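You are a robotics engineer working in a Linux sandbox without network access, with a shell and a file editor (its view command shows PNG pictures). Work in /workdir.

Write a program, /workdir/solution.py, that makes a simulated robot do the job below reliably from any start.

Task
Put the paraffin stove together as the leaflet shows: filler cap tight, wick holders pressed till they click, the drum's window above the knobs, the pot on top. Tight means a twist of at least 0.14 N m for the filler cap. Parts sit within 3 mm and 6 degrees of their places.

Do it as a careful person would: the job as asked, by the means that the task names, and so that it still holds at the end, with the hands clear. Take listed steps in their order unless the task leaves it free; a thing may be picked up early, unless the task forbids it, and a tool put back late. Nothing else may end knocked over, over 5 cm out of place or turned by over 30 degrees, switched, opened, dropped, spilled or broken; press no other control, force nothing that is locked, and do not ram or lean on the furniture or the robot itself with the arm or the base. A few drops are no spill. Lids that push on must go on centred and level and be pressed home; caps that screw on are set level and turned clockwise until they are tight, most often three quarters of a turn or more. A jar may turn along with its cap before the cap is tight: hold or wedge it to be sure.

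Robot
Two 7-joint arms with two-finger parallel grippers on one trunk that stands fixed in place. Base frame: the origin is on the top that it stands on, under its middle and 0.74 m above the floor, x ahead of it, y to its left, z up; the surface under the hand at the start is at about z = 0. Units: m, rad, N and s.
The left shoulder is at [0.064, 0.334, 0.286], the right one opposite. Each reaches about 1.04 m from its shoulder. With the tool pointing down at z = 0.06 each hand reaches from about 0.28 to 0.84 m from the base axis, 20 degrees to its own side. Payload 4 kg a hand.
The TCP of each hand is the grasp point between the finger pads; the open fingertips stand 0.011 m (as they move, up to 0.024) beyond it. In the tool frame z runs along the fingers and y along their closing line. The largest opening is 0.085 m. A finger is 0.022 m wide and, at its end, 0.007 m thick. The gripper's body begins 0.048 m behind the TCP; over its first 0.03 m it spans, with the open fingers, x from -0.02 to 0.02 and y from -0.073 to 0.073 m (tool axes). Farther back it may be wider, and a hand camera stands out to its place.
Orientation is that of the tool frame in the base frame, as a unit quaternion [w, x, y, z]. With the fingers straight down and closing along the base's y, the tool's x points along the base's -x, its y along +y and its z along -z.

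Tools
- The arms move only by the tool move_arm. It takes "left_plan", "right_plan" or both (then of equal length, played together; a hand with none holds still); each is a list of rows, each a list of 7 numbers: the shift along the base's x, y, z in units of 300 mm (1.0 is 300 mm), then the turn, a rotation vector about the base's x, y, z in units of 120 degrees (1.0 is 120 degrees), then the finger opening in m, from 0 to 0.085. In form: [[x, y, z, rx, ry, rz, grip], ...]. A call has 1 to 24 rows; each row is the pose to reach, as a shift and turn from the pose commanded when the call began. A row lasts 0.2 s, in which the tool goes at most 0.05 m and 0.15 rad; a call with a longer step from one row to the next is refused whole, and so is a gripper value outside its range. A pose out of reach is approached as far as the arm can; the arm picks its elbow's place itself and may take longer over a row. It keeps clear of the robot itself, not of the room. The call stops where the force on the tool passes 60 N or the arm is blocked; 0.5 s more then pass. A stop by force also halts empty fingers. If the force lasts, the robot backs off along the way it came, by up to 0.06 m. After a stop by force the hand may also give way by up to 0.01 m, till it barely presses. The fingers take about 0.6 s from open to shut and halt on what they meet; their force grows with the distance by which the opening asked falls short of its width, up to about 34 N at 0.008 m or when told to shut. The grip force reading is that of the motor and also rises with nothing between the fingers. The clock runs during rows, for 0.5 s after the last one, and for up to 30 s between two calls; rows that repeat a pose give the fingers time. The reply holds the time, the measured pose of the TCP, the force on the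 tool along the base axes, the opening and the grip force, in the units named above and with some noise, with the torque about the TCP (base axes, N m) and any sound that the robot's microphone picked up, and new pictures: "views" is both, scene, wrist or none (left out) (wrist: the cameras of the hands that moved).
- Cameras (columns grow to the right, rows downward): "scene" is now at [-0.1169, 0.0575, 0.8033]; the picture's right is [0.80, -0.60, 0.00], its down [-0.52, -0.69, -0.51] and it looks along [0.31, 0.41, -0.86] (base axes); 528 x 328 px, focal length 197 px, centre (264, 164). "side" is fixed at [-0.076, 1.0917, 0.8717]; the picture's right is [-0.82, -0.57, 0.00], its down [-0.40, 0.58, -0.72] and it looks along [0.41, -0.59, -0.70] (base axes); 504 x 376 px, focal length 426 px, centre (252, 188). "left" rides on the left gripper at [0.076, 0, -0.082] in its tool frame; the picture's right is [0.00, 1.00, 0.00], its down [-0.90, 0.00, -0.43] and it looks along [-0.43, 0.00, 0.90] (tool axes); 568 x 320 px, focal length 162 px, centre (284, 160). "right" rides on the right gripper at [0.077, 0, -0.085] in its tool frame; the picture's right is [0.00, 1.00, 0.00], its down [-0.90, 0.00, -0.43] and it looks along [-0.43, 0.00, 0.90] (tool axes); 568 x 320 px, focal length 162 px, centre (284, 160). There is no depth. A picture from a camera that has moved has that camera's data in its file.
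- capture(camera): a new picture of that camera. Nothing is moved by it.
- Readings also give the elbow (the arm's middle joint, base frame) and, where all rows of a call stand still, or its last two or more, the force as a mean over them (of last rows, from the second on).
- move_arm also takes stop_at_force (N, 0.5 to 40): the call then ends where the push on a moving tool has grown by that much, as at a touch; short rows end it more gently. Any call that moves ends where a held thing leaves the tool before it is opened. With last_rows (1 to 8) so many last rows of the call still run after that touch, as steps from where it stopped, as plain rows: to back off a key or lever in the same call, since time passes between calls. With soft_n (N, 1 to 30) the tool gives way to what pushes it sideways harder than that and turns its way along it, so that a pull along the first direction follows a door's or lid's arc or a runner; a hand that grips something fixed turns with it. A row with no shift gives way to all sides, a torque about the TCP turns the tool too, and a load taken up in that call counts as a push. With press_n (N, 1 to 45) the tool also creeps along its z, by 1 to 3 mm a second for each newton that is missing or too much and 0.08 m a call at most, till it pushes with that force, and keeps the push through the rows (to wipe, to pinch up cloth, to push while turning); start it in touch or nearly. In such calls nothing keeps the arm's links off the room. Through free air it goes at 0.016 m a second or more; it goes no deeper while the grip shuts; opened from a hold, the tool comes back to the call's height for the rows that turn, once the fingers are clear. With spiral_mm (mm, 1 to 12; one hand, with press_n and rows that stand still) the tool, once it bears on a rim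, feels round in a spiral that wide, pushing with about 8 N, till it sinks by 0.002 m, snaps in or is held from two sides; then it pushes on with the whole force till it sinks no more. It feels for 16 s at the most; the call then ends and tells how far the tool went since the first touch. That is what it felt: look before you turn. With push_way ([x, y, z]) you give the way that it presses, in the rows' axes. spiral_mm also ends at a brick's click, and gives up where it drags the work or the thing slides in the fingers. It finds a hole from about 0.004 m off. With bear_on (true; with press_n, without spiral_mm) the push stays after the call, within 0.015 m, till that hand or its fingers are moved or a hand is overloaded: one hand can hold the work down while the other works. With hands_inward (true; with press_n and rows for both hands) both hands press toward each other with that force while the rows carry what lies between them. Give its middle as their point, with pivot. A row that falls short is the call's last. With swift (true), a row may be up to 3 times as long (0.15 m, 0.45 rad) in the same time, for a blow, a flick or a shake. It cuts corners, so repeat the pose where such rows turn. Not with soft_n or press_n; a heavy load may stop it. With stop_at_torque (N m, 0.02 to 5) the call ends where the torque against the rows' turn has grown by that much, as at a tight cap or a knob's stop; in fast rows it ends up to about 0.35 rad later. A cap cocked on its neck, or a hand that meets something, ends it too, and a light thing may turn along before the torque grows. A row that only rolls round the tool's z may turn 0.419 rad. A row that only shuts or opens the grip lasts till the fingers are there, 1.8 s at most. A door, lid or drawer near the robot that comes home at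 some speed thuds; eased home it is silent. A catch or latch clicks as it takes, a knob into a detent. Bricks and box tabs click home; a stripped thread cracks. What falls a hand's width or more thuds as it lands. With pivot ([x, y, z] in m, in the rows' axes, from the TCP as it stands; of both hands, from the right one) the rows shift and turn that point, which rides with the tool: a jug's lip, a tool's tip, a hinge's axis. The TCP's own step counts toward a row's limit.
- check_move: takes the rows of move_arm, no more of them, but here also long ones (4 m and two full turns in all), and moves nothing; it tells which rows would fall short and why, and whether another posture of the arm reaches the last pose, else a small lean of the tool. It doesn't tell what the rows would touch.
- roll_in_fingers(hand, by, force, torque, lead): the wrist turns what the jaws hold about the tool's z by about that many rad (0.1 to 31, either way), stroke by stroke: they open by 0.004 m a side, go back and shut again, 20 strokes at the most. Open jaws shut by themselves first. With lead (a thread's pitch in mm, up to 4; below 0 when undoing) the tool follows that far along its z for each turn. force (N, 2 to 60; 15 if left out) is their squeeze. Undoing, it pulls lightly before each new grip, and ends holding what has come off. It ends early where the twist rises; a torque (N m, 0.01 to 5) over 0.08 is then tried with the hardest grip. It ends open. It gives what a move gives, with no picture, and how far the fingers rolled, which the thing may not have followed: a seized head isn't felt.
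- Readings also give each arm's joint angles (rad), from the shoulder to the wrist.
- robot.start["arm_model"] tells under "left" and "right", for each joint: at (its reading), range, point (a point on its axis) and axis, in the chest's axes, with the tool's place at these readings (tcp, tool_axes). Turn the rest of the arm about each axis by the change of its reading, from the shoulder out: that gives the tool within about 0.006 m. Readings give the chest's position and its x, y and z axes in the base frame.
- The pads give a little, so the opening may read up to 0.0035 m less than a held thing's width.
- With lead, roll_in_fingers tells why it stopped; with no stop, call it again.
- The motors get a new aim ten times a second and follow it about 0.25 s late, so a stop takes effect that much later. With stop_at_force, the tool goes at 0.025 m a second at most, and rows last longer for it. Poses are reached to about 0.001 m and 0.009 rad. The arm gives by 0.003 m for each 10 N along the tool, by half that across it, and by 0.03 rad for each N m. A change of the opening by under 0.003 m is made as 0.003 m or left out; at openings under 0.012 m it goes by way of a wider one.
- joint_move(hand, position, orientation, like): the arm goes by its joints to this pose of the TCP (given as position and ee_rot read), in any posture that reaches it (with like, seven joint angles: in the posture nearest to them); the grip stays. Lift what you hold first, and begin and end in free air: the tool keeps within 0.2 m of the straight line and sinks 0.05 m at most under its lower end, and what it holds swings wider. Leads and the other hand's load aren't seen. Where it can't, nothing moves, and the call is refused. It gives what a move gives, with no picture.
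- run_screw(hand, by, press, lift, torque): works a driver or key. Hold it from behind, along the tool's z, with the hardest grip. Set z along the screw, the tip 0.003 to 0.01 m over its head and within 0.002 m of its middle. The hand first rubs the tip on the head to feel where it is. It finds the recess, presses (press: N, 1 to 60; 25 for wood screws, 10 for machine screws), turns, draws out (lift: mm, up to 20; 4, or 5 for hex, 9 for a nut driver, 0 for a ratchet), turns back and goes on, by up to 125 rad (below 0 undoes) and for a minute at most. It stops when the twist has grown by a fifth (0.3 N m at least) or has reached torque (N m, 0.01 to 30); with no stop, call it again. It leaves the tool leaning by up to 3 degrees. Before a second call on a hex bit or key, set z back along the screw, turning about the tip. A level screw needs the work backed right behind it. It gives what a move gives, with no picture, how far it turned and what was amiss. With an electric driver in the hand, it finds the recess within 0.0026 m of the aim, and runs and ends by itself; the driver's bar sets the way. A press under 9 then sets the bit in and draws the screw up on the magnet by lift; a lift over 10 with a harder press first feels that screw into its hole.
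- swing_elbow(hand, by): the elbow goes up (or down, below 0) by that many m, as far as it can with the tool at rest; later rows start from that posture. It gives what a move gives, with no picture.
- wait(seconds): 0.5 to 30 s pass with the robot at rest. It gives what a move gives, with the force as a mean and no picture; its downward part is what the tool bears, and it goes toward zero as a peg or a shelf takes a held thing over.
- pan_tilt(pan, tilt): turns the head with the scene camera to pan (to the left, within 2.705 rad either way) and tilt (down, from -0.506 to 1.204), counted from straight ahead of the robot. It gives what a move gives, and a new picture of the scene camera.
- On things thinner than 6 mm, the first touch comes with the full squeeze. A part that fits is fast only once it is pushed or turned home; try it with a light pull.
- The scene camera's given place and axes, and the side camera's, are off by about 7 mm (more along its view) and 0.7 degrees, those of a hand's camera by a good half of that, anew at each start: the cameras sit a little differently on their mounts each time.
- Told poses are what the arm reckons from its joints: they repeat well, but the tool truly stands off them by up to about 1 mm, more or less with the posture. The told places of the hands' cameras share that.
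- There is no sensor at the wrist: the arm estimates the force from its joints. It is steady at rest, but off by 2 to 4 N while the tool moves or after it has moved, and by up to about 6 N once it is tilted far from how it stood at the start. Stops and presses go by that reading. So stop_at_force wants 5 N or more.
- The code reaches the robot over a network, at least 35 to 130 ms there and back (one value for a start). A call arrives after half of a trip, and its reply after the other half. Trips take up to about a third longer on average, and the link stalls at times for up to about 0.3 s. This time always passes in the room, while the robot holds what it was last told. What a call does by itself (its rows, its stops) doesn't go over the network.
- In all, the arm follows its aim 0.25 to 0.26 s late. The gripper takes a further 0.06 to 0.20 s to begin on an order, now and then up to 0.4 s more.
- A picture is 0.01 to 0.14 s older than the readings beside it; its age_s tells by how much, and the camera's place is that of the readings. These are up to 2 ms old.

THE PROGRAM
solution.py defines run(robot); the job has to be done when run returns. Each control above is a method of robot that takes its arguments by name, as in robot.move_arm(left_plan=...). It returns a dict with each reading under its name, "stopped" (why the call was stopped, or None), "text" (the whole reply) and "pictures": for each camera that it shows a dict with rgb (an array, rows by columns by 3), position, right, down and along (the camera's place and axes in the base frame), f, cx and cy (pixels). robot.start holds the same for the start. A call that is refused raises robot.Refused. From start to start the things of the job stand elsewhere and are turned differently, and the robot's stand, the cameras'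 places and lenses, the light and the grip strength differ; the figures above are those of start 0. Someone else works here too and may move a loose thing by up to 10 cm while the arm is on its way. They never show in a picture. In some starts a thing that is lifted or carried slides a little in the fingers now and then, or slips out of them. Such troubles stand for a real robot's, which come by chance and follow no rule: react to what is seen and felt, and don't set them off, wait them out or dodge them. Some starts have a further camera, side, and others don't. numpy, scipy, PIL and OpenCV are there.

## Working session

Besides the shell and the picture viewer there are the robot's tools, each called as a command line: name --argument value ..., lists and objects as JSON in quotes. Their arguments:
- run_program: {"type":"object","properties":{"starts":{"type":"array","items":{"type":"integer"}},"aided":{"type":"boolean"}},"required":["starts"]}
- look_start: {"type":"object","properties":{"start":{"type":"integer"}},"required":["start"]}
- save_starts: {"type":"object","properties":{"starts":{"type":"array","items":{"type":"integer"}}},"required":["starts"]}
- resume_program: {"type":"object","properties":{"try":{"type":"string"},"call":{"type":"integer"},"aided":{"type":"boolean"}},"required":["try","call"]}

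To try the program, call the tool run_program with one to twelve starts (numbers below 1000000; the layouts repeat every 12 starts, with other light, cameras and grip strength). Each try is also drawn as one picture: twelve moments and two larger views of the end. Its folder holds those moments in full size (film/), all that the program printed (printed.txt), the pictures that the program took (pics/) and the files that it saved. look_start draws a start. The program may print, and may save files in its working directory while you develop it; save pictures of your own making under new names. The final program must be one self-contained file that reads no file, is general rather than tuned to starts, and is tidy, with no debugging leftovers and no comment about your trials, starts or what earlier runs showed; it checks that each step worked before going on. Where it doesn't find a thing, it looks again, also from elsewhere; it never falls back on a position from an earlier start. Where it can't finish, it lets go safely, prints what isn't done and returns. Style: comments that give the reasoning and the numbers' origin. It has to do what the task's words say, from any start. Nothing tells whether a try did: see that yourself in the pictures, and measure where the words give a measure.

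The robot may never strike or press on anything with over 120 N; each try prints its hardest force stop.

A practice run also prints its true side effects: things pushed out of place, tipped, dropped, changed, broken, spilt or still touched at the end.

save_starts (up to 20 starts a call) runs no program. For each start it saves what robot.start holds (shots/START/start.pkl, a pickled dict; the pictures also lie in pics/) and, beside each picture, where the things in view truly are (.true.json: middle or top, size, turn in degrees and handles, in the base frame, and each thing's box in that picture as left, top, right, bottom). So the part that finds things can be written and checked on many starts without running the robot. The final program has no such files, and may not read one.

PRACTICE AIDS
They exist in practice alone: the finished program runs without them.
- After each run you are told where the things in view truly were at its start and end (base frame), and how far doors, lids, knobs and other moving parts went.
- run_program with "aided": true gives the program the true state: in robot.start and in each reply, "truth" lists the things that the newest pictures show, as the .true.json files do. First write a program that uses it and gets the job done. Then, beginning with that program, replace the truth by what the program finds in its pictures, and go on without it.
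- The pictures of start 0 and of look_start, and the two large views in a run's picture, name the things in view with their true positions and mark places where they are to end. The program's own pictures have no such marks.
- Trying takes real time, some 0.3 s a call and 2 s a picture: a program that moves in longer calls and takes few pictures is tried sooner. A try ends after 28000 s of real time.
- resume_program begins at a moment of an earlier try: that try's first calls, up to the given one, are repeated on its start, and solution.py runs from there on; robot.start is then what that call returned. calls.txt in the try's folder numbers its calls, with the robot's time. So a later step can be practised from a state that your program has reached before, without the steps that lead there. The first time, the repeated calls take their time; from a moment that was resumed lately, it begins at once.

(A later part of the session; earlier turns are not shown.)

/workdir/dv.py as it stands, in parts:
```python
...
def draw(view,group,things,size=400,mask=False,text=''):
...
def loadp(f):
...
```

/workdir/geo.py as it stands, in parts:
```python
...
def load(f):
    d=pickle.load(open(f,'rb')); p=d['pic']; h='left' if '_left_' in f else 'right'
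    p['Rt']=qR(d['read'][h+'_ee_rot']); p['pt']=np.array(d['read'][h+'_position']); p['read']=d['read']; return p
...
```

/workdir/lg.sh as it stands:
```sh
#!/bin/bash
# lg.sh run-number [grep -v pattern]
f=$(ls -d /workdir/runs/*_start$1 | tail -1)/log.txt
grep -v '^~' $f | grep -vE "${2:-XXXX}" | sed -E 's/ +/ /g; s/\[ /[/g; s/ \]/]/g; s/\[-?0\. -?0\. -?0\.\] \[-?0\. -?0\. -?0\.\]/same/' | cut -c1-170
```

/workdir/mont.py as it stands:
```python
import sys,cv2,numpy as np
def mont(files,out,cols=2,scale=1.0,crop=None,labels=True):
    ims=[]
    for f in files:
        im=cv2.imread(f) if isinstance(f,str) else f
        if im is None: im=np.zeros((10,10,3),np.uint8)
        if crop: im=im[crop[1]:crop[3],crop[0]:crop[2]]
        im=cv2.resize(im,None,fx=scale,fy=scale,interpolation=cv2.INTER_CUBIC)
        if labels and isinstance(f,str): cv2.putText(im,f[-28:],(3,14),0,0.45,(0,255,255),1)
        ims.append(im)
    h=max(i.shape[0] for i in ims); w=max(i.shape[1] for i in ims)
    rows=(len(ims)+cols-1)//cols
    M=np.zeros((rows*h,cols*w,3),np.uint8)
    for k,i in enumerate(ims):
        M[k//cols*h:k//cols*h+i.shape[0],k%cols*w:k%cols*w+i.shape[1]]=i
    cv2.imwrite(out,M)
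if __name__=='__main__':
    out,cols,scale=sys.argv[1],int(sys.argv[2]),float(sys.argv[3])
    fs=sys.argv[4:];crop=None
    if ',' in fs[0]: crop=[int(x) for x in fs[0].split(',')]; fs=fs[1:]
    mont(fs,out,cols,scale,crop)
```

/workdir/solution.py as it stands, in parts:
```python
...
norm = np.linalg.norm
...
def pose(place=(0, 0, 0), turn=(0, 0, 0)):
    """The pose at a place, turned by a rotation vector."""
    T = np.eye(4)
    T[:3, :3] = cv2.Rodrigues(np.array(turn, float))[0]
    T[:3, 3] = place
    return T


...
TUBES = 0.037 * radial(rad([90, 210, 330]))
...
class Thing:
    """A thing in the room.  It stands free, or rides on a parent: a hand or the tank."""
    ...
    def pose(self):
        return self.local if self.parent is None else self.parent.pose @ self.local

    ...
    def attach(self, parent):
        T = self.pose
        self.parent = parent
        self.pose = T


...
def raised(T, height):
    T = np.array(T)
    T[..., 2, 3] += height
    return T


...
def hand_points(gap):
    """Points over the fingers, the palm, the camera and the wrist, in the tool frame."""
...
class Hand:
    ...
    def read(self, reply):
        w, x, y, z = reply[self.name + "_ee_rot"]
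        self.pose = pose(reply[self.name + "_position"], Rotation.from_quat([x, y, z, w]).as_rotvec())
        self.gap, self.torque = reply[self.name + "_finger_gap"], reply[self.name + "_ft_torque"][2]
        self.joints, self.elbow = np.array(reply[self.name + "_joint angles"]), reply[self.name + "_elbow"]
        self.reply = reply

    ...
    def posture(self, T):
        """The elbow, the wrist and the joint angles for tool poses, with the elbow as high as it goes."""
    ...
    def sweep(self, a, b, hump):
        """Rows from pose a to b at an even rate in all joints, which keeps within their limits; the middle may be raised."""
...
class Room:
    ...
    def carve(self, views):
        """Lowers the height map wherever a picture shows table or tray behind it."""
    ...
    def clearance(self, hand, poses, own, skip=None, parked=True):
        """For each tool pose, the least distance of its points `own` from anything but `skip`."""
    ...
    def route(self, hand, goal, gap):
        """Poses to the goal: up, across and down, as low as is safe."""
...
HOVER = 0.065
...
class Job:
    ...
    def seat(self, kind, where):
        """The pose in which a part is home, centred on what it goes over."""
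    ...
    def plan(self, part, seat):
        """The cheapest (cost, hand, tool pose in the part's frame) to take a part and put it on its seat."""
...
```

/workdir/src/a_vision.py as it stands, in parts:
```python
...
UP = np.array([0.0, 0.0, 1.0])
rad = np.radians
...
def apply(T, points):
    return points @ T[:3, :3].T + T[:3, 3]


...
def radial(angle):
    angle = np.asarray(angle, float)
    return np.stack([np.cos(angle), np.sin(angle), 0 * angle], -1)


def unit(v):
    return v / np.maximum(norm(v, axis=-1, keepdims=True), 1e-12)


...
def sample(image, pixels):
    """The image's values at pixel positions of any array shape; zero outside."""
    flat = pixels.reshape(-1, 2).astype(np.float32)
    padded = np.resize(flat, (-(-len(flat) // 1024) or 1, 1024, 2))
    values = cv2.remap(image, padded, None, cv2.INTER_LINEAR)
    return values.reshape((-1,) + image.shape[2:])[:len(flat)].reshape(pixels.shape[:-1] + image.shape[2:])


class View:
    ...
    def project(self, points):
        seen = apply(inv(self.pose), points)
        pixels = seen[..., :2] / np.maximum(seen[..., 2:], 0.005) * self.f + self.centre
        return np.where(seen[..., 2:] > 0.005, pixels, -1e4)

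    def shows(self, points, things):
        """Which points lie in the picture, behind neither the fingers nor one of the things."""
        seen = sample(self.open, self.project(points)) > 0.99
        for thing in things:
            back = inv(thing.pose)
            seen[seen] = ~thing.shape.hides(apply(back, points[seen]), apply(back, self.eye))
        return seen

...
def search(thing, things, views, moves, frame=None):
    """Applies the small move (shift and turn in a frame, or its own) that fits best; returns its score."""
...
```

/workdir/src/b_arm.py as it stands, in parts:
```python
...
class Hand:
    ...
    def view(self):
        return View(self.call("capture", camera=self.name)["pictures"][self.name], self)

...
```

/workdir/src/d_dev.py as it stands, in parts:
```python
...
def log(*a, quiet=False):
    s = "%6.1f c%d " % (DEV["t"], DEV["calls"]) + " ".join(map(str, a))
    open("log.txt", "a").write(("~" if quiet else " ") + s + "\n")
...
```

```bash
cd /workdir && ./lg.sh 12 "other|found" | tail -50; ls runs/020_start13/o runs/020_start14/o
```

```text
 208.1 c122 inspect filler cap [-0.7 -0.7] turn 0.0 0.78 T[-0.9 1.5 -0.5]
 324.4 c180 turn 47 888 True -0.05 -0.2 yaw 167.0 z 0.062 T[0.7 -0.1 -0.] yaw -0.3
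 331.8 c187 turn 19 907 False 0.56 0.34 yaw 154.0 z 0.062 T[0.9 -0.2 -0.] yaw -0.4
 428.5 c253 window True -38.5 T[-0.3 0.1 0.] yaw -0.5
 462.8 c276 window True -102.9 T[-0.6 -0.6 0.] yaw 0.1
 483.7 c288 hold [0.21, 0.12, 0.14, 0.04] same T[-9.2 -18.2 25.1] yaw -1.4 tilt 39 L[14. 49.1 45.1]
 483.7 c288 track tank [0.357 0.492 0.] moved [2. -2.9] 0.48 T[0.5 0. -0.] yaw -0.5
 485.9 c290 move l [0.339 0.559 0.202] err [-0.2 6.6 5.] F [-3.4, 7.7, 7.6] gap 0.0172 q [-0.7 0.2 0. 1.9 -0. 0.9 0.4] dq 0.02 
 486.8 c291 move l [0.339 0.559 0.201] err [-0.5 6.4 4.] F [-5.1, 19.7, 13.0] gap 0.0168 q [-0.7 0.2 0. 2. 0. 0.9 0.4] dq 0.02 
 486.8 c292 hold [0.22, 0.2, 0.14, 0.14] same T[-4.2 -6.5 8.2] yaw 1.2 tilt 23 L[5.7 59.2 28.5]
 488.3 c293 move l [0.341 0.557 0.2] err [1.4 4.5 2.9] F [-5.1, 27.2, 17.9] gap 0.0172 q [-0.7 0.2 0. 2. -0. 0.9 0.4] dq 0.02 
 489.3 c294 move l [0.341 0.538 0.187] err [1. -13.9 -9.6] F [-0.8, 5.1, 4.2] gap 0.0152 q [-0.7 0.3 -0. 2. -0. 0.9 0.4] dq 0.02 
 489.3 c295 TROUBLE the left hand did not get where it was sent T[-3.5 -3.3 -5.2] yaw 2.6 tilt 13
 491.4 c296 move l [0.339 0.549 0.217] err [-1. -3.3 -3.9] F [0.5, -0.2, -3.7] gap 0.0152 q [-0.7 0.2 0. 1.9 0. 1. 0.4] dq 0.02 
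 491.4 c297 hold [0.23, 0.21, 0.29, 0.18] [1.9 -3.4 -4.9] [4. 1.6 -0.3] T[-2.2 -0.2 -0.] yaw 3.3 tilt 14 L[3.5 61.8 15.2]
 491.4 c297 LOST tank [0.356 0.491 0.] moved [0. 0.] 0.11 T[-2.8 1.3 -0.] yaw -1.2
 494.8 c299 LOST tank [0.356 0.491 0.] moved [0. 0.] 0.17 T[-2.8 1.3 -0.] yaw -1.2
 494.8 c300 TROUBLE the tank is not where it was T[-2.4 0.4 -0.2] yaw 3.2 tilt 15
 528.8 c319 hold [0.25, 0.81] [1.4 -0.2 1.4] [-1.2 -0.6 2.1] T[0. 0.2 -0.6] yaw -1.1 tilt 1 L[0.9 -64.3 21.3]
 528.8 c319 LOST tank [0.356 0.491 0.] moved [0. 0.] 0.26 T[-2.8 1.3 -0.] yaw -1.2
 534.4 c323 LOST tank [0.356 0.491 0.] moved [0. 0.] 0.25 T[-2.8 1.3 -0.] yaw -1.2
 540.2 c327 LOST tank [0.356 0.491 0.] moved [0. 0.] 0.26 T[-2.8 1.3 -0.] yaw -1.2
 546.5 c332 LOST tank [0.356 0.491 0.] moved [0. 0.] 0.25 T[-2.8 1.3 -0.] yaw -1.2
 553.0 c337 LOST tank [0.356 0.491 0.] moved [0. 0.] 0.27 T[-2.8 1.3 -0.] yaw -1.2
 558.2 c341 LOST tank [0.356 0.491 0.] moved [0. 0.] 0.25 T[-2.8 1.3 -0.] yaw -1.2
 563.7 c345 LOST tank [0.356 0.491 0.] moved [0. 0.] 0.28 T[-2.8 1.3 -0.] yaw -1.2
 569.2 c349 LOST tank [0.356 0.491 0.] moved [0. 0.] 0.25 T[-2.8 1.3 -0.] yaw -1.2
 575.0 c353 LOST tank [0.356 0.491 0.] moved [0. 0.] 0.27 T[-2.8 1.3 -0.] yaw -1.2
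 580.8 c357 LOST tank [0.356 0.491 0.] moved [0. 0.] 0.25 T[-2.8 1.3 -0.] yaw -1.2
 584.4 c360 TROUBLE the grate could not be brought over its seat T[0.6 1.1 0.3] yaw -0.3
 586.4 c362 LOST tank [0.356 0.491 0.] moved [0. 0.] 0.28 T[-2.8 1.3 -0.] yaw -1.2
 592.6 c367 LOST tank [0.356 0.491 0.] moved [0. 0.] 0.26 T[-2.8 1.3 -0.] yaw -1.2
 598.7 c372 LOST tank [0.356 0.491 0.] moved [0. 0.] 0.28 T[-2.8 1.3 -0.] yaw -1.2
 604.6 c376 LOST tank [0.356 0.491 0.] moved [0. 0.] 0.28 T[-2.8 1.3 -0.] yaw -1.2
 610.0 c380 LOST tank [0.356 0.491 0.] moved [0. 0.] 0.27 T[-2.8 1.3 -0.] yaw -1.2
 615.5 c384 LOST tank [0.356 0.491 0.] moved [0. 0.] 0.26 T[-2.8 1.3 -0.] yaw -1.2
 620.7 c388 LOST tank [0.356 0.491 0.] moved [0. 0.] 0.27 T[-2.8 1.3 -0.] yaw -1.2
 626.9 c393 LOST tank [0.356 0.491 0.] moved [0. 0.] 0.28 T[-2.8 1.3 -0.] yaw -1.2
 632.1 c397 track tank [0.335 0.507 0.] moved [-21.1 15.8] 0.52 T[-41.6 57.3 -0.] yaw -82.6
 635.9 c399 LOST tank [0.335 0.507 0.] moved [0. 0.] 0.19 T[-41.6 57.3 -0.] yaw -82.6
 639.7 c402 LOST tank [0.335 0.507 0.] moved [0. 0.] 0.19 T[-41.6 57.3 -0.] yaw -82.6
 639.7 c403 TROUBLE the tank is not where it was T[0.3 1.1 -0.1] yaw -0.9
 673.4 c423 LOST tank [0.335 0.507 0.] moved [0. 0.] 0.16 T[-41.6 57.3 -0.] yaw -82.6
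 677.0 c426 LOST tank [0.335 0.507 0.] moved [0. 0.] 0.19 T[-41.6 57.3 -0.] yaw -82.6
 677.0 c427 TROUBLE the tank is not where it was T[0.2 0.5 0.3] yaw -0.6 tilt 1
 679.7 c429 hold [0.33, 0.79, 0.77] [-0. 0.2 2.] [-0.2 -0.2 2.8] T[0.8 1.3 -0.4] yaw -0.7 L[0.2 -63. 23.9]
 679.7 c429 LOST tank [0.335 0.507 0.] moved [0. 0.] 0.21 T[-41.6 57.3 -0.] yaw -82.6
 682.9 c431 LOST tank [0.335 0.507 0.] moved [0. 0.] 0.2 T[-41.6 57.3 -0.] yaw -82.6
 682.9 c432 TROUBLE the tank is not where it was T[0.8 0.5 -0.] yaw -1.2
 697.2 c437 END real 607 s, cpu 92 s
runs/020_start13/o:
001_nocal.jpg
001_nocal.pkl
002_nocal.jpg
002_nocal.pkl
003_nocal.jpg
003_nocal.pkl
004_nocal.jpg
004_nocal.pkl
005_nocal.jpg
005_nocal.pkl
006_nocal.jpg
006_nocal.pkl
007_nocal.jpg
007_nocal.pkl
008_nocal.jpg
008_nocal.pkl
009_nocal.jpg
009_nocal.pkl
010_nocal.jpg
010_nocal.pkl
011_nocal.jpg
011_nocal.pkl
012_nocal.jpg
012_nocal.pkl

runs/020_start14/o:
001_nocal.jpg
001_nocal.pkl
002_nocal.jpg
002_nocal.pkl
003_nocal.jpg
003_nocal.pkl
004_nocal.jpg
004_nocal.pkl
005_nocal.jpg
005_nocal.pkl
006_nocal.jpg
006_nocal.pkl
007_nocal.jpg
007_nocal.pkl
008_nocal.jpg
008_nocal.pkl
009_nocal.jpg
009_nocal.pkl
010_nocal.jpg
010_nocal.pkl
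011_nocal.jpg
011_nocal.pkl
012_nocal.jpg
012_nocal.pkl
013_nocal.jpg
013_nocal.pkl
014_nocal.jpg
014_nocal.pkl
015_nocal.jpg
015_nocal.pkl
016_nocal.jpg
016_nocal.pkl
017_nocal.jpg
017_nocal.pkl
018_nocal.jpg
018_nocal.pkl
019_nocal.jpg
019_nocal.pkl
020_nocal.jpg
020_nocal.pkl
021_nocal.jpg
021_nocal.pkl
022_nocal.jpg
022_nocal.pkl
023_nocal.jpg
023_nocal.pkl
024_nocal.jpg
024_nocal.pkl
025_nocal.jpg
025_nocal.pkl
026_nocal.jpg
026_nocal.pkl
027_nocal.jpg
027_nocal.pkl
028_nocal.jpg
028_nocal.pkl
```

```bash
cd /workdir && python3 mont.py /tmp/m.png 2 0.6 runs/020_start13/o/00[1235]_nocal.jpg runs/020_start14/o/00[14]_nocal.jpg
```

```text
(no output)
```

View /tmp/m.png

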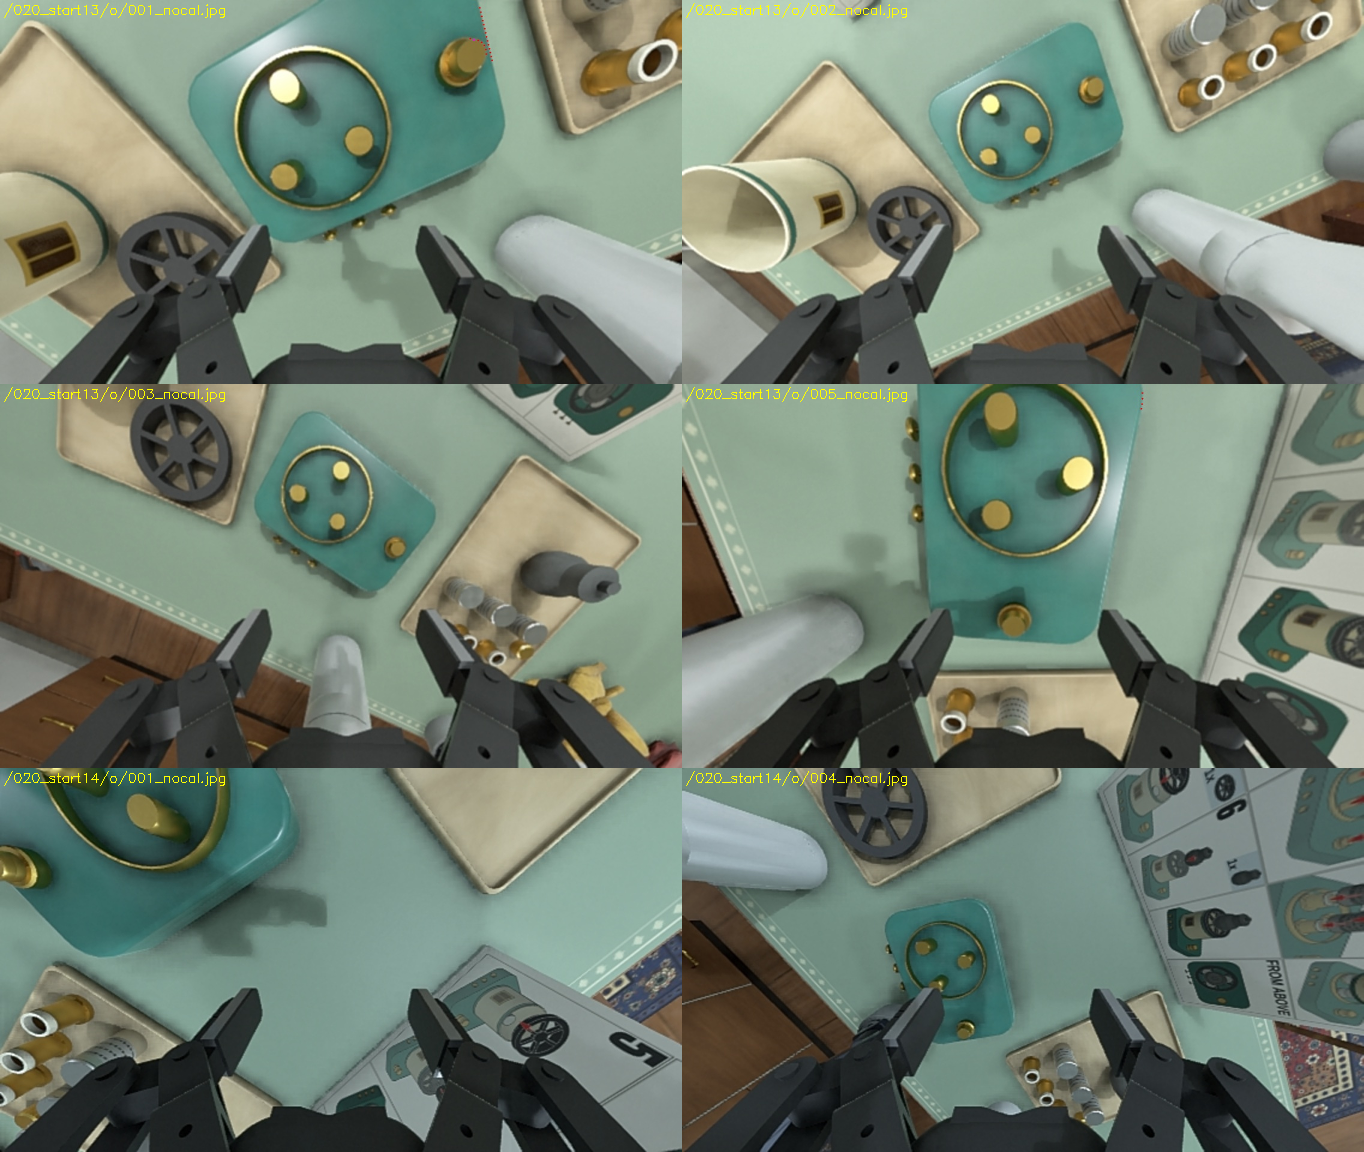

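```bash
cd /workdir && cat > t_a.py <<'E'
import pickle,numpy as np,os
for f in ['runs/020_start13/o/001_nocal.pkl','runs/020_start14/o/004_nocal.pkl']:
    d=pickle.load(open(f,'rb'));print(d['open'].mean(),d['mount'][:3,3])
exec(open('/workdir/solution.py').read())
class R_: Refused=KeyError
r=R_();r.start=pickle.load(open('/workdir/shots/7/start.pkl','rb'));j=Job(r)
d=pickle.load(open('runs/020_start7/o/009_trouble.pkl','rb'))
os.chdir('/tmp/w')
j.things+= [Thing(k,T) for k,T,_,_ in d['things']]; j.tank=j.things[0]
for t,x in zip(j.things,d['things']):
    if x[2]=='tank': t.attach(j.tank); j.done.append(t)
L,R=j.hands;L.pose=d['base'];L.joints=L.posture(L.pose)[2];R.pose=R.parking;j.hand=L
j.room.heights[:]=0;j.room.heights[0,0]=.1;j.room.carve([])
part=min([t for t in j.things if t.kind=='wick holder'],key=lambda t:norm(t.place-[0.189,-0.294,0]))
c,h,g=j.plan(part,j.seat('wick holder',TUBES[1]));goal=raised(part.pose@g,HOVER);print(c,h.name,goal)
for gap in (0.055,0.085):
  for z in (0,0.03,.07,.1,.15):
    print(gap,z,j.room.clearance(L,raised(goal,z)[None],hand_points(gap),parked=False))
P=L.sweep(L.pose,goal,0);print(np.round(j.room.clearance(L,P,hand_points(0.085),parked=False),3))
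j.room.route(L,goal,0.085);print(open('log.txt').read()[-200:])
E
python3 t_a.py
```

```text
0.11008472711267606 [ 0.07122278 -0.00199168 -0.08003416]
0.1304412411971831 [ 0.07553083 -0.00021477 -0.0742838 ]
3.2802936284963184 left [[ 0.49240388 -0.8660254   0.08682409  0.18785143]
 [-0.85286853 -0.5        -0.15038373 -0.29241097]
 [ 0.17364818  0.         -0.98480775  0.10383289]
 [ 0.          0.          0.          1.        ]]
0.055 0 [0.00984233]
0.055 0.03 [0.00796847]
0.055 0.07 [-0.00737621]
0.055 0.1 [-0.01337137]
0.055 0.15 [-0.01349023]
0.085 0 [0.00004932]
0.085 0.03 [-0.002505]
0.085 0.07 [-0.02306183]
0.085 0.1 [-0.02491134]
0.085 0.15 [-0.02499151]
[0.062 0.05  0.036 0.023 0.015 0.005 0.   ]Traceback (most recent call last):
  File "/workdir/t_a.py", line 20, in <module>
    j.room.route(L,goal,0.085);print(open('log.txt').read()[-200:])
    ~~~~~~~~~~~~^^^^^^^^^^^^^^
  File "<string>", line 1011, in route
Trouble: there is no free way for the left hand
```

View /workdir/runs/020_start7/map.png

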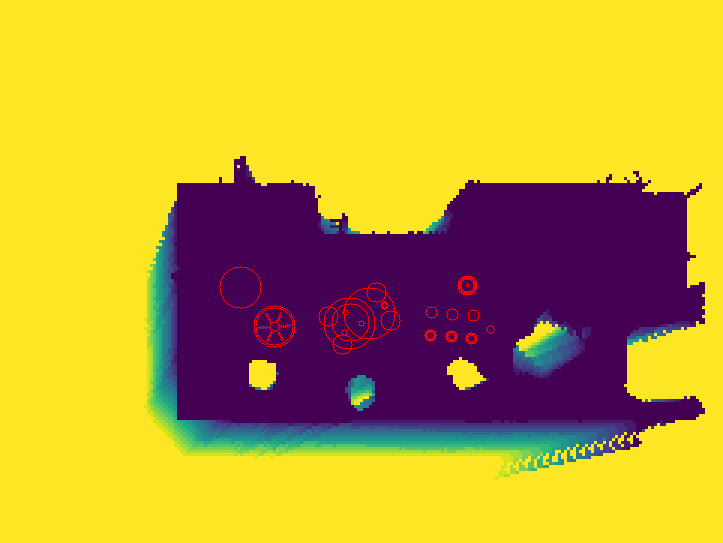

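```bash
cd /workdir && sed -n '/c276 window/,/c288 track/p' runs/020_start12/log.txt | grep -v " pic " | sed -E 's/ +/ /g' | cut -c1-175; for s in 11 15; do grep -B7 -A14 "slipped" runs/020_start$s/log.txt | grep -vE " pic |route|plan" | sed -E 's/ +/ /g' | cut -c1-150; echo; done; ls runs/020_start12/o | grep jpg | sed -n 68,80p
```

```text
 462.8 c276 window True -102.9 T[-0.6 -0.6 0. ] yaw 0.1
~ 462.8 c276 track tank [0.355 0.495 0. ] moved [0. 0.] 0.9 T[-0.4 -0.1 -0. ] yaw -0.3
~ 462.8 c276 inspect drum [-0. 1.4] turn 0.6 0.93 T[-0.6 -0.6 0. ] yaw 0.1
~ 462.8 c276 plan grate left 4.0 lean 0 twist [-0.6 -0.4]
~ 462.8 c276 plan grate right 463.7 lean -40 twist [0.3 0.1]
~ 462.8 c276 plan grate left 4.0 lean 0 twist [-0.6 -0.4]
~ 462.8 c276 plan grate right 463.7 lean -40 twist [0.3 0.1]
~ 462.8 c276 plan grate left 4.0 lean 0
~ 462.8 c276 route left 0.3 (0.15, 0, 0.044, 0.0, 26)
~ 470.1 c277 move l [0.254 0.775 0.151] err [-0.3 0.3 0.1] F [0.1, 0.3, -0.8] gap 0.0328 q [-1.1 0.6 0.2 1.6 -0.2 1. 0.6] dq 0.16 
~ 472.0 c278 move l [0.258 0.792 0.102] err [ 0.4 -0.6 -0.3] F [0.6, 0.1, -1.1] gap 0.0328 q [-1.1 0.7 0.1 1.6 -0.1 0.9 0.7] dq 0.15 
~ 472.0 c280 track grate [0.29 0.737 0.006] moved [-0.8 -0.9] 0.83 T[-0.6 -0.3 0. ] yaw -0.5
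~ 473.7 c281 move l [0.257 0.791 0.074] err [-0.1 -0.1 0.4] F [1.7, 0.8, -0.6] gap 0.0328 q [-1.1 0.7 0.1 1.6 -0.1 0.8 0.7] dq 0.13 
~ 473.7 c282 track grate [0.29 0.737 0.006] moved [ 0. -0.] 0.89 T[-0.6 -0.3 0. ] yaw -0.4
~ 476.6 c283 move l [0.257 0.792 0.037] err [-0.2 0.8 -0.7] F [0.0, 1.4, -0.3] gap 0.0328 q [-1.1 0.8 0.1 1.7 -0.1 0.7 0.7] dq 0.13 {'stop_at_force': 12} 
~ 476.6 c284 track grate [0.291 0.737 0.006] moved [ 0.2 -0. ] 0.9 T[-0.3 -0.3 0. ] yaw -0.2
~ 477.9 c285 move l [0.257 0.792 0.037] err [ 0.5 -0.3 0.2] F [1.9, 0.5, -0.1] gap 0.0148 q [-1.1 0.8 0.1 1.6 -0.1 0.7 0.7] dq 0.13 
~ 479.7 c286 move l [0.257 0.792 0.102] err [-0.6 0.3 0.3] F [-0.9, -1.4, -4.4] gap 0.0187 q [-1.1 0.7 0.1 1.6 -0.1 0.9 0.7] dq 0.14 
~ 479.7 c286 put 1.6 twist -0.4
~ 479.7 c286 route left 0.9 (0.24, 0, 0.049, 0.0, 16)
~ 483.7 c287 move l [0.337 0.555 0.222] err [-0.6 -0.4 1.5] F [-3.0, 0.6, -0.7] gap 0.0183 q [-0.7 0.2 0. 1.9 -0. 1. 0.4] dq 0.02 
 483.7 c288 hold [0.21, 0.12, 0.14, 0.04] [ 0. 0. -0.] [-0. -0. 0.] T[ -9.2 -18.2 25.1] yaw -1.4 tilt 39 L[14. 49.1 45.1]
 483.7 c288 track tank [0.357 0.492 0. ] moved [ 2. -2.9] 0.48 T[ 0.5 0. -0. ] yaw -0.5
~ 149.0 c75 move l [ 0.185 -0.198 0.039] err [0.5 0.1 0.4] F [-0.1, -1.0, 0.0] gap 0.0548 q [ 1.2 0.9 -0.2 1.3 0.1 1. -0.7] dq 0.22 {'stop_at_force': 
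~ 149.0 c76 track wick holder [ 0.183 -0.197 0.006] moved [0. 0.] 0.57 T[0.9 0.8 0. ]
~ 149.0 c76 other flame cap [0. 0.] T[ 0.7 -1. -0.9]
~ 151.0 c77 move l [ 0.185 -0.198 0.039] err [ 0. 0.1 -0.2] F [-0.1, -1.1, 0.1] gap 0.0319 q [ 1.2 0.9 -0.2 1.3 0.1 1. -0.7] dq 0.22 
 152.6 c78 move l [ 0.185 -0.198 0.104] err [-0.3 0.5 0.5] F [-0.4, -0.3, -1.0] gap 0.0016 q [ 1.2 0.9 -0.2 1.3 0.1 1.2 -0.7] dq 0.23 stopped in row 6
 152.6 c79 TROUBLE the wick holder slipped out of the fingers T[ 0.9 2.6 -6. ]
~ 152.6 c79 look [ 0.33 -0.22 0. ] 0.3 0.1
~ 156.8 c80 move l [ 0.345 -0.143 0.201] err [-0.3 0.1 -0.1] F [0.9, -1.5, 1.2] gap 0.0852 q [ 0.6 0.6 -0.5 1.4 0.2 1. 0.6] dq 0.55 
~ 157.9 c81 swing [ 0.6 0.6 -0.5 1.4 0.2 1. 0.6] [ 0.7 0.6 -0.4 1.4 0.2 1. 0.6] [ 1. 0.6 -0. 1.4 -0.1 1. 0.9]
~ 157.9 c82 look [ 0.33 -0.22 0. ] 0.3 0.1
~ 159.3 c83 swing [ 0.7 0.6 -0.4 1.4 0.2 1. 0.6] [ 0.8 0.6 -0.2 1.4 0. 1. 0.7] [ 1. 0.6 -0. 1.4 -0.1 1. 0.9]
~ 162.7 c84 move l [ 0.263 -0.18 0.201] err [-0.1 -0.5 0.5] F [-0.7, -0.5, 1.1] gap 0.0852 q [ 1.3 0.6 0.2 1.5 0. 1. -0.7] dq 0.15 
~ 162.7 c85 found wick holder [ 0.183 -0.196 0.006] 0.78 T[0.8 2.8 0. ]
~ 166.2 c86 move l [ 0.185 -0.197 0.103] err [ 0.3 0.4 -0.8] F [0.7, -2.1, 0.0] gap 0.0552 q [ 1.3 0.8 -0. 1.3 -0.1 1.2 -0.5] dq 0.02 

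~ 560.8 c321 move l [0.411 0.106 0.1 ] err [-0.2 -0.5 -0.2] F [-1.5, -0.6, 0.7] gap 0.0853 q [ 0.4 0.6 -0.3 1.9 0.2 0.7 -0.3] dq 0.30 {'stop_at_force'
~ 560.8 c322 track pot [0.411 0.107 0.006] moved [0.2 0.2] 0.81 T[0.3 0.5 0. ]
~ 562.8 c323 move l [0.411 0.105 0.1 ] err [-0.1 -0.4 0.3] F [-0.8, 1.2, -1.0] gap 0.0536 q [ 0.4 0.6 -0.3 1.9 0.2 0.7 -0.3] dq 0.29 
 564.4 c324 move l [0.411 0.106 0.165] err [ 0.1 1. -0.2] F [0.7, 1.3, -0.1] gap 0.0172 q [ 0.3 0.4 -0.3 1.8 0.2 0.9 -0.2] dq 0.33 stopped in row 6 (l
 564.4 c325 TROUBLE the pot slipped out of the fingers T[19. 32.1 -6. ]
~ 564.4 c325 look [0.37 0.13 0. ] 0.3 0.1
~ 566.9 c326 move l [0.327 0.203 0.195] err [ 0.4 0.2 -0.2] F [-0.3, -0.2, -0.8] gap 0.0853 q [-0.3 0.1 -0.6 2.2 -0.1 0.7 0.8] dq 0.64 
~ 566.9 c327 look [0.37 0.13 0. ] 0.3 0.1
~ 570.0 c328 move l [0.285 0.143 0.196] err [-0.8 -0.4 0.1] F [-0.6, 3.0, 1.1] gap 0.0853 q [ 0.1 0.1 -0.7 2.2 0.2 0.7 -0.8] dq 0.71 
~ 570.0 c329 found pot [0.392 0.075 0.006] 0.89 T[-0.2 -0.4 0. ]
~ 573.6 c330 move l [0.392 0.075 0.165] err [ 0. 0.3 -0.3] F [-1.5, 0.8, -0.1] gap 0.0853 q [ 0.2 0.5 -0.7 1.8 0.4 1. -0.4] dq 0.72 
~ 575.2 c331 swing [ 0.2 0.5 -0.7 1.8 0.4 1. -0.4] [ 0.4 0.5 -0.4 1.8 0.2 0.9 -0.2] [ 0.7 0.4 -0. 1.8 -0. 0.9 0. ]
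~ 575.2 c333 track pot [0.393 0.075 0.006] moved [0.9 0.7] 0.91 T[0.7 0.2 0. ]

068_tank.jpg
069_window.jpg
070_tank.jpg
071_inspect.jpg
072_grate.jpg
073_grate.jpg
074_grate.jpg
075_tank.jpg
076_tank.jpg
077_trouble.jpg
078_lost.jpg
079_lost.jpg
080_trouble.jpg
```

```bash
cd /workdir && sed -n '/flame cap.*inspect\|inspect flame/,$p' runs/020_start4/log.txt | grep -E "window|look|TROUBLE|plan drum|inspect drum|hold" | sed -E 's/ +/ /g' | cut -c1-150 | tail -32; python3 - <<'E'
import glob,re,collections,numpy as np
S=collections.defaultdict(list)
for f in glob.glob('/workdir/runs/0[12][90]_start*/log.txt'):
    kind=None
    for l in open(f):
        m=re.search(r'c\d+ plan (.*?) (left|right)',l)
        if m: kind=m[1]
        m=re.search(r'hold \[(.*?)\]',l)
        if m:
            v=np.array(eval(m[1]),ndmin=1,dtype=float)+[-.12,0,.03,.15][:len(m[1].split(','))];S[kind].append(v.max())
for k,v in S.items(): print(k,len(v),np.round(np.sort(v)[:8],2),np.median(v))
E
```

```text
~ 517.0 c299 look [0.555 0.06 0.11 ] 0.17 5.6
~ 522.3 c301 pic o/074_window
 522.3 c301 window False -10.8 T[ 0.2 -0.5 0. ] yaw -179.8
~ 522.3 c301 look [0.485 0.032 0.11 ] 0.17 0.4
~ 526.1 c303 pic o/076_window
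 526.1 c303 window False 169.1 T[ 0.2 -0.4 0. ] yaw 0.1
 526.1 c303 look [0.61 0.009 0.11 ] 0.17 6.1
~ 532.9 c306 pic o/078_window
 532.9 c306 window False 168.9 T[ 0.1 -0.3 0. ] yaw -0.1
~ 532.9 c306 look [ 0.481 -0.043 0.11 ] 0.17 2.8
~ 540.8 c309 pic o/080_window
 540.8 c309 window False 169.0 T[ 0.1 -0.3 0. ] yaw -0.0
~ 540.8 c309 look [ 0.586 -0.063 0.11 ] 0.17 1.1
~ 550.5 c312 pic o/082_window
 550.5 c312 window False 168.9 T[ 0.1 -0.3 0. ] yaw -0.1
~ 550.5 c312 look [ 0.529 -0.077 0.11 ] 0.17 1.4
~ 553.5 c314 pic o/084_window
 553.5 c314 window False 168.9 T[ 0. -0.2 0. ] yaw -0.1
 553.5 c315 TROUBLE the drum's window is not seen T[ 0. -0.2 0. ] yaw -0.1
~ 553.5 c315 plan drum left 1.5 lean 0 twist [-0. -0.]
~ 553.5 c315 plan drum right 0.0 lean 0 twist [-0. -0.]
~ 553.5 c315 plan drum right 0.0 lean 0
~ 570.5 c327 hold [0.81, 0.9] [ 0.2 -0.4 0.3] [ 0.1 0. -0.5] T[ 0.2 0.6 -0.4] yaw 0.1 L[-0.6 68.2 50.2]
~ 572.2 c330 hold [0.98, 0.85] [-0. 0. -0.] [ 0. -0. -0.] T[-0.3 0.1 -0.3] yaw 0.0 L[ 0.1 68.2 50.3]
~ 577.5 c333 look [0.555 0.06 0.11 ] 0.17 5.1
~ 581.4 c335 pic o/092_window
 581.4 c335 window True 168.8 T[ 0.1 -0.3 0. ] yaw -0.2
~ 581.4 c335 inspect drum [-0.1 -0.6] turn 0.5 0.88 T[ 0.1 -0.3 0. ] yaw -0.2
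 622.6 c359 hold [0.41, 0.89] [-1.6 0.8 -1. ] [ 0.4 -0.2 -1.4] T[-0.8 0.5 -0.1] yaw -0.2 tilt 1 L[ -2.1 -63.7 19. ]
~ 624.4 c362 hold [1.0, 0.87] [ 0. -0. 0.] [-0. 0. -0.] T[-1.7 0.9 -0.4] yaw 0.2 L[ -1.4 -64.5 19. ]
~ 645.5 c377 hold [0.85, 0.91] [ 0.4 0.4 -0.5] [0.2 0.1 0. ] T[-0.4 -1.2 0.4] L[-5.1 -0.6 39.5]
~ 648.2 c381 hold [1.01] [-0. -0. -0.] [ 0. -0. 0.] T[-1.3 -1.2 0.2] L[-4.4 -1.1 39.4]
wick holder 60 [0.4  0.49 0.51 0.52 0.52 0.53 0.53 0.53] 0.655
filler cap 16 [0.61 0.62 0.64 0.65 0.65 0.66 0.66 0.68] 0.6950000000000001
flame cap 49 [0.71 0.74 0.76 0.78 0.78 0.79 0.8  0.81] 0.89
drum 21 [0.86 0.87 0.88 0.88 0.88 0.89 0.89 0.89] 0.9
grate 38 [0.19 0.29 0.33 0.69 0.69 0.71 0.72 0.76] 0.78
pot 12 [0.79 0.82 0.84 0.87 0.88 0.88 0.88 0.89] 0.88
```

```bash
cd /workdir && python3 mont.py /tmp/m.png 2 0.6 runs/020_start4/o/0{74,78,92}_window.jpg $(grep -h "pic o/.*window" runs/020_start4/log.txt | head -1 | sed -E 's/.*pic /runs\/020_start4\//; s/$/.jpg/')
```

```text
(no output)
```

View /tmp/m.png

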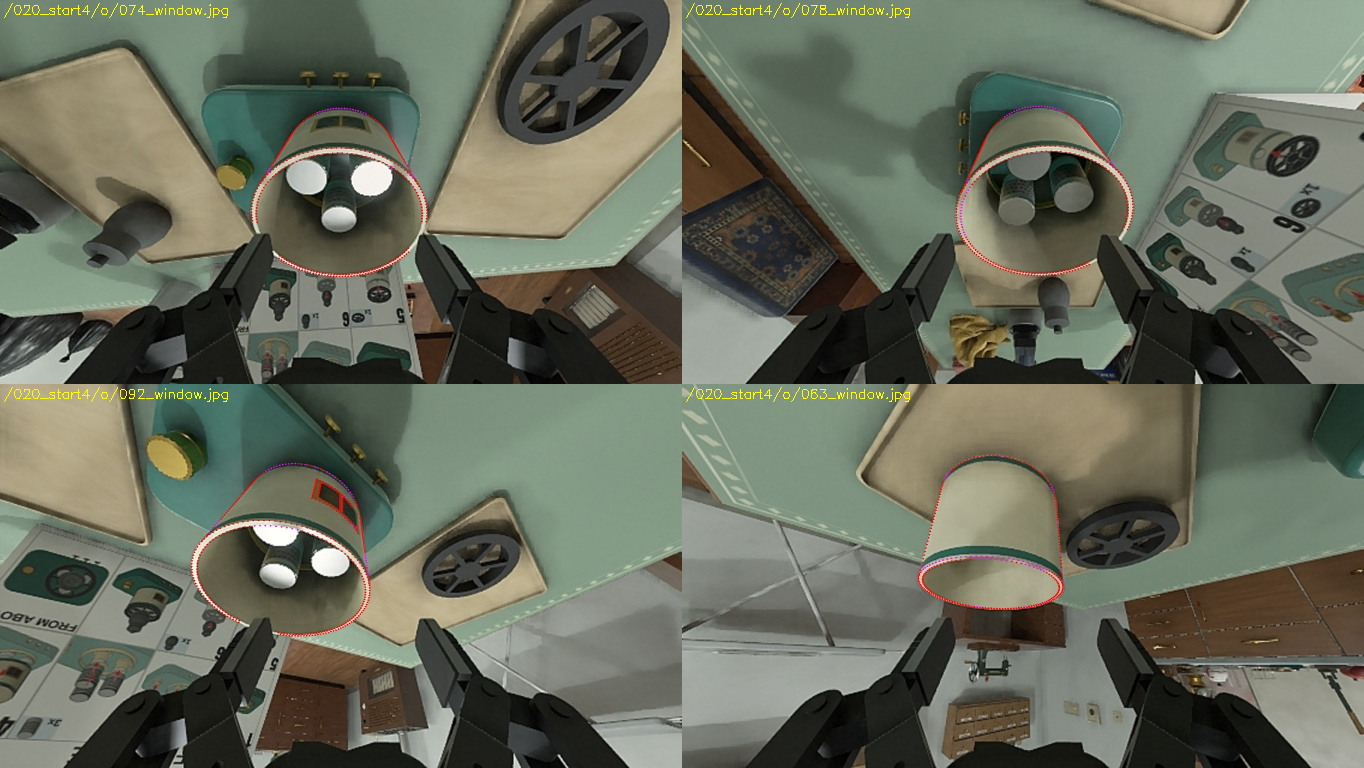

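```bash
cd /workdir && cat > t_a.py <<'E'
from dv import *
import glob
def prof(drum,things,view,ref=0.084,zs=(0.042,0.049,0.056)):
    angles = rad(np.arange(0, 360, 2))
    outward = radial(angles) @ drum.pose[:3, :3].T
    points = [apply(drum.pose, 0.0705 * radial(angles) + z * UP) for z in (ref,)+zs]
    g = sample(view.rgb, view.project(np.array(points)))[..., 1] + 1
    sh=[view.shows(p,things)&((unit(view.eye-p)*outward).sum(1)>0.2) for p in points]
    return g,np.array(sh),(unit(view.eye-points[2])*outward).sum(1)
v,things=loadp('runs/020_start4/o/074_window.pkl');drum=[t for t in things if t.kind=='drum'][0]
g,sh,c=prof(drum,things,v);k=np.arange(25,66,2)
print(np.round(g[:,k]));print(sh[:,k]*1);print(np.round(c[k],2))
ims=[draw(v,[drum],things,600)];cv2.imwrite('/tmp/m.png',ims[0])
E
python3 t_a.py; cat t_win2.py
```

```text
[[116. 108. 105. 102.  99.  96.  96.  93.  91.  92.  91.  92.  90.  89.  90.  93.  96.  97.  99. 100. 106.]
 [102.  96.  92.  93.  93.  69.  33.  32.  31.  32.  61.  31.  30.  31.  33.  70.  87.  90.  89.  91. 103.]
 [107. 101.  99.  98.  96.  68.  33.  36.  31.  30.  64.  37.  32.  35.  32.  71.  93.  92.  92.  95. 108.]
 [108. 103. 103. 100.  96.  66.  34.  34.  37.  35.  68.  35.  35.  34.  32.  69.  94.  98.  96.  98. 109.]]
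[[0 0 0 1 1 1 1 1 1 1 1 1 1 1 1 1 1 1 0 0 0]
 [0 0 0 0 0 1 1 1 1 1 1 1 1 1 1 1 0 0 0 0 0]
 [0 0 0 0 0 1 1 1 1 1 1 1 1 1 1 1 0 0 0 0 0]
 [0 0 0 0 1 1 1 1 1 1 1 1 1 1 1 1 1 0 0 0 0]]
[0.1  0.13 0.15 0.18 0.2  0.22 0.23 0.24 0.25 0.25 0.26 0.25 0.25 0.24 0.23 0.21 0.19 0.17 0.15 0.12 0.1 ]
from dv import *
fs=sorted(glob.glob('runs/01[3-9]_start*/o/*window.pkl')+glob.glob('runs/0[2-9]*_start*/o/*window.pkl'))
for f in fs:
    view,things=loadp(f)[:2]
    drum=[t for t in things if t.kind=='drum'][0]
    tr=[x for x in view.truth if x['name'].endswith('drum')]
    if not tr: continue
    w=rad(tr[0]['yaw'])-np.pi/2; e=view.eye-drum.place
    drum.pose=drum.pose@upright((0,0,0),1.0)
    found=read_window(drum,things,[view])
    print(f[5:25],'aspect %4.0f'%np.degrees(wrap(np.arctan2(e[1],e[0])-w)),'elev %3.0f'%np.degrees(np.arctan2(e[2]-drum.place[2]*0-0.05,norm(e[:2])-0.07)),found,'err %.1f'%np.degrees(wrap(yaw_of(drum.pose)-rad(tr[0]['yaw']))),round(support([drum],things,[view]),2))
```

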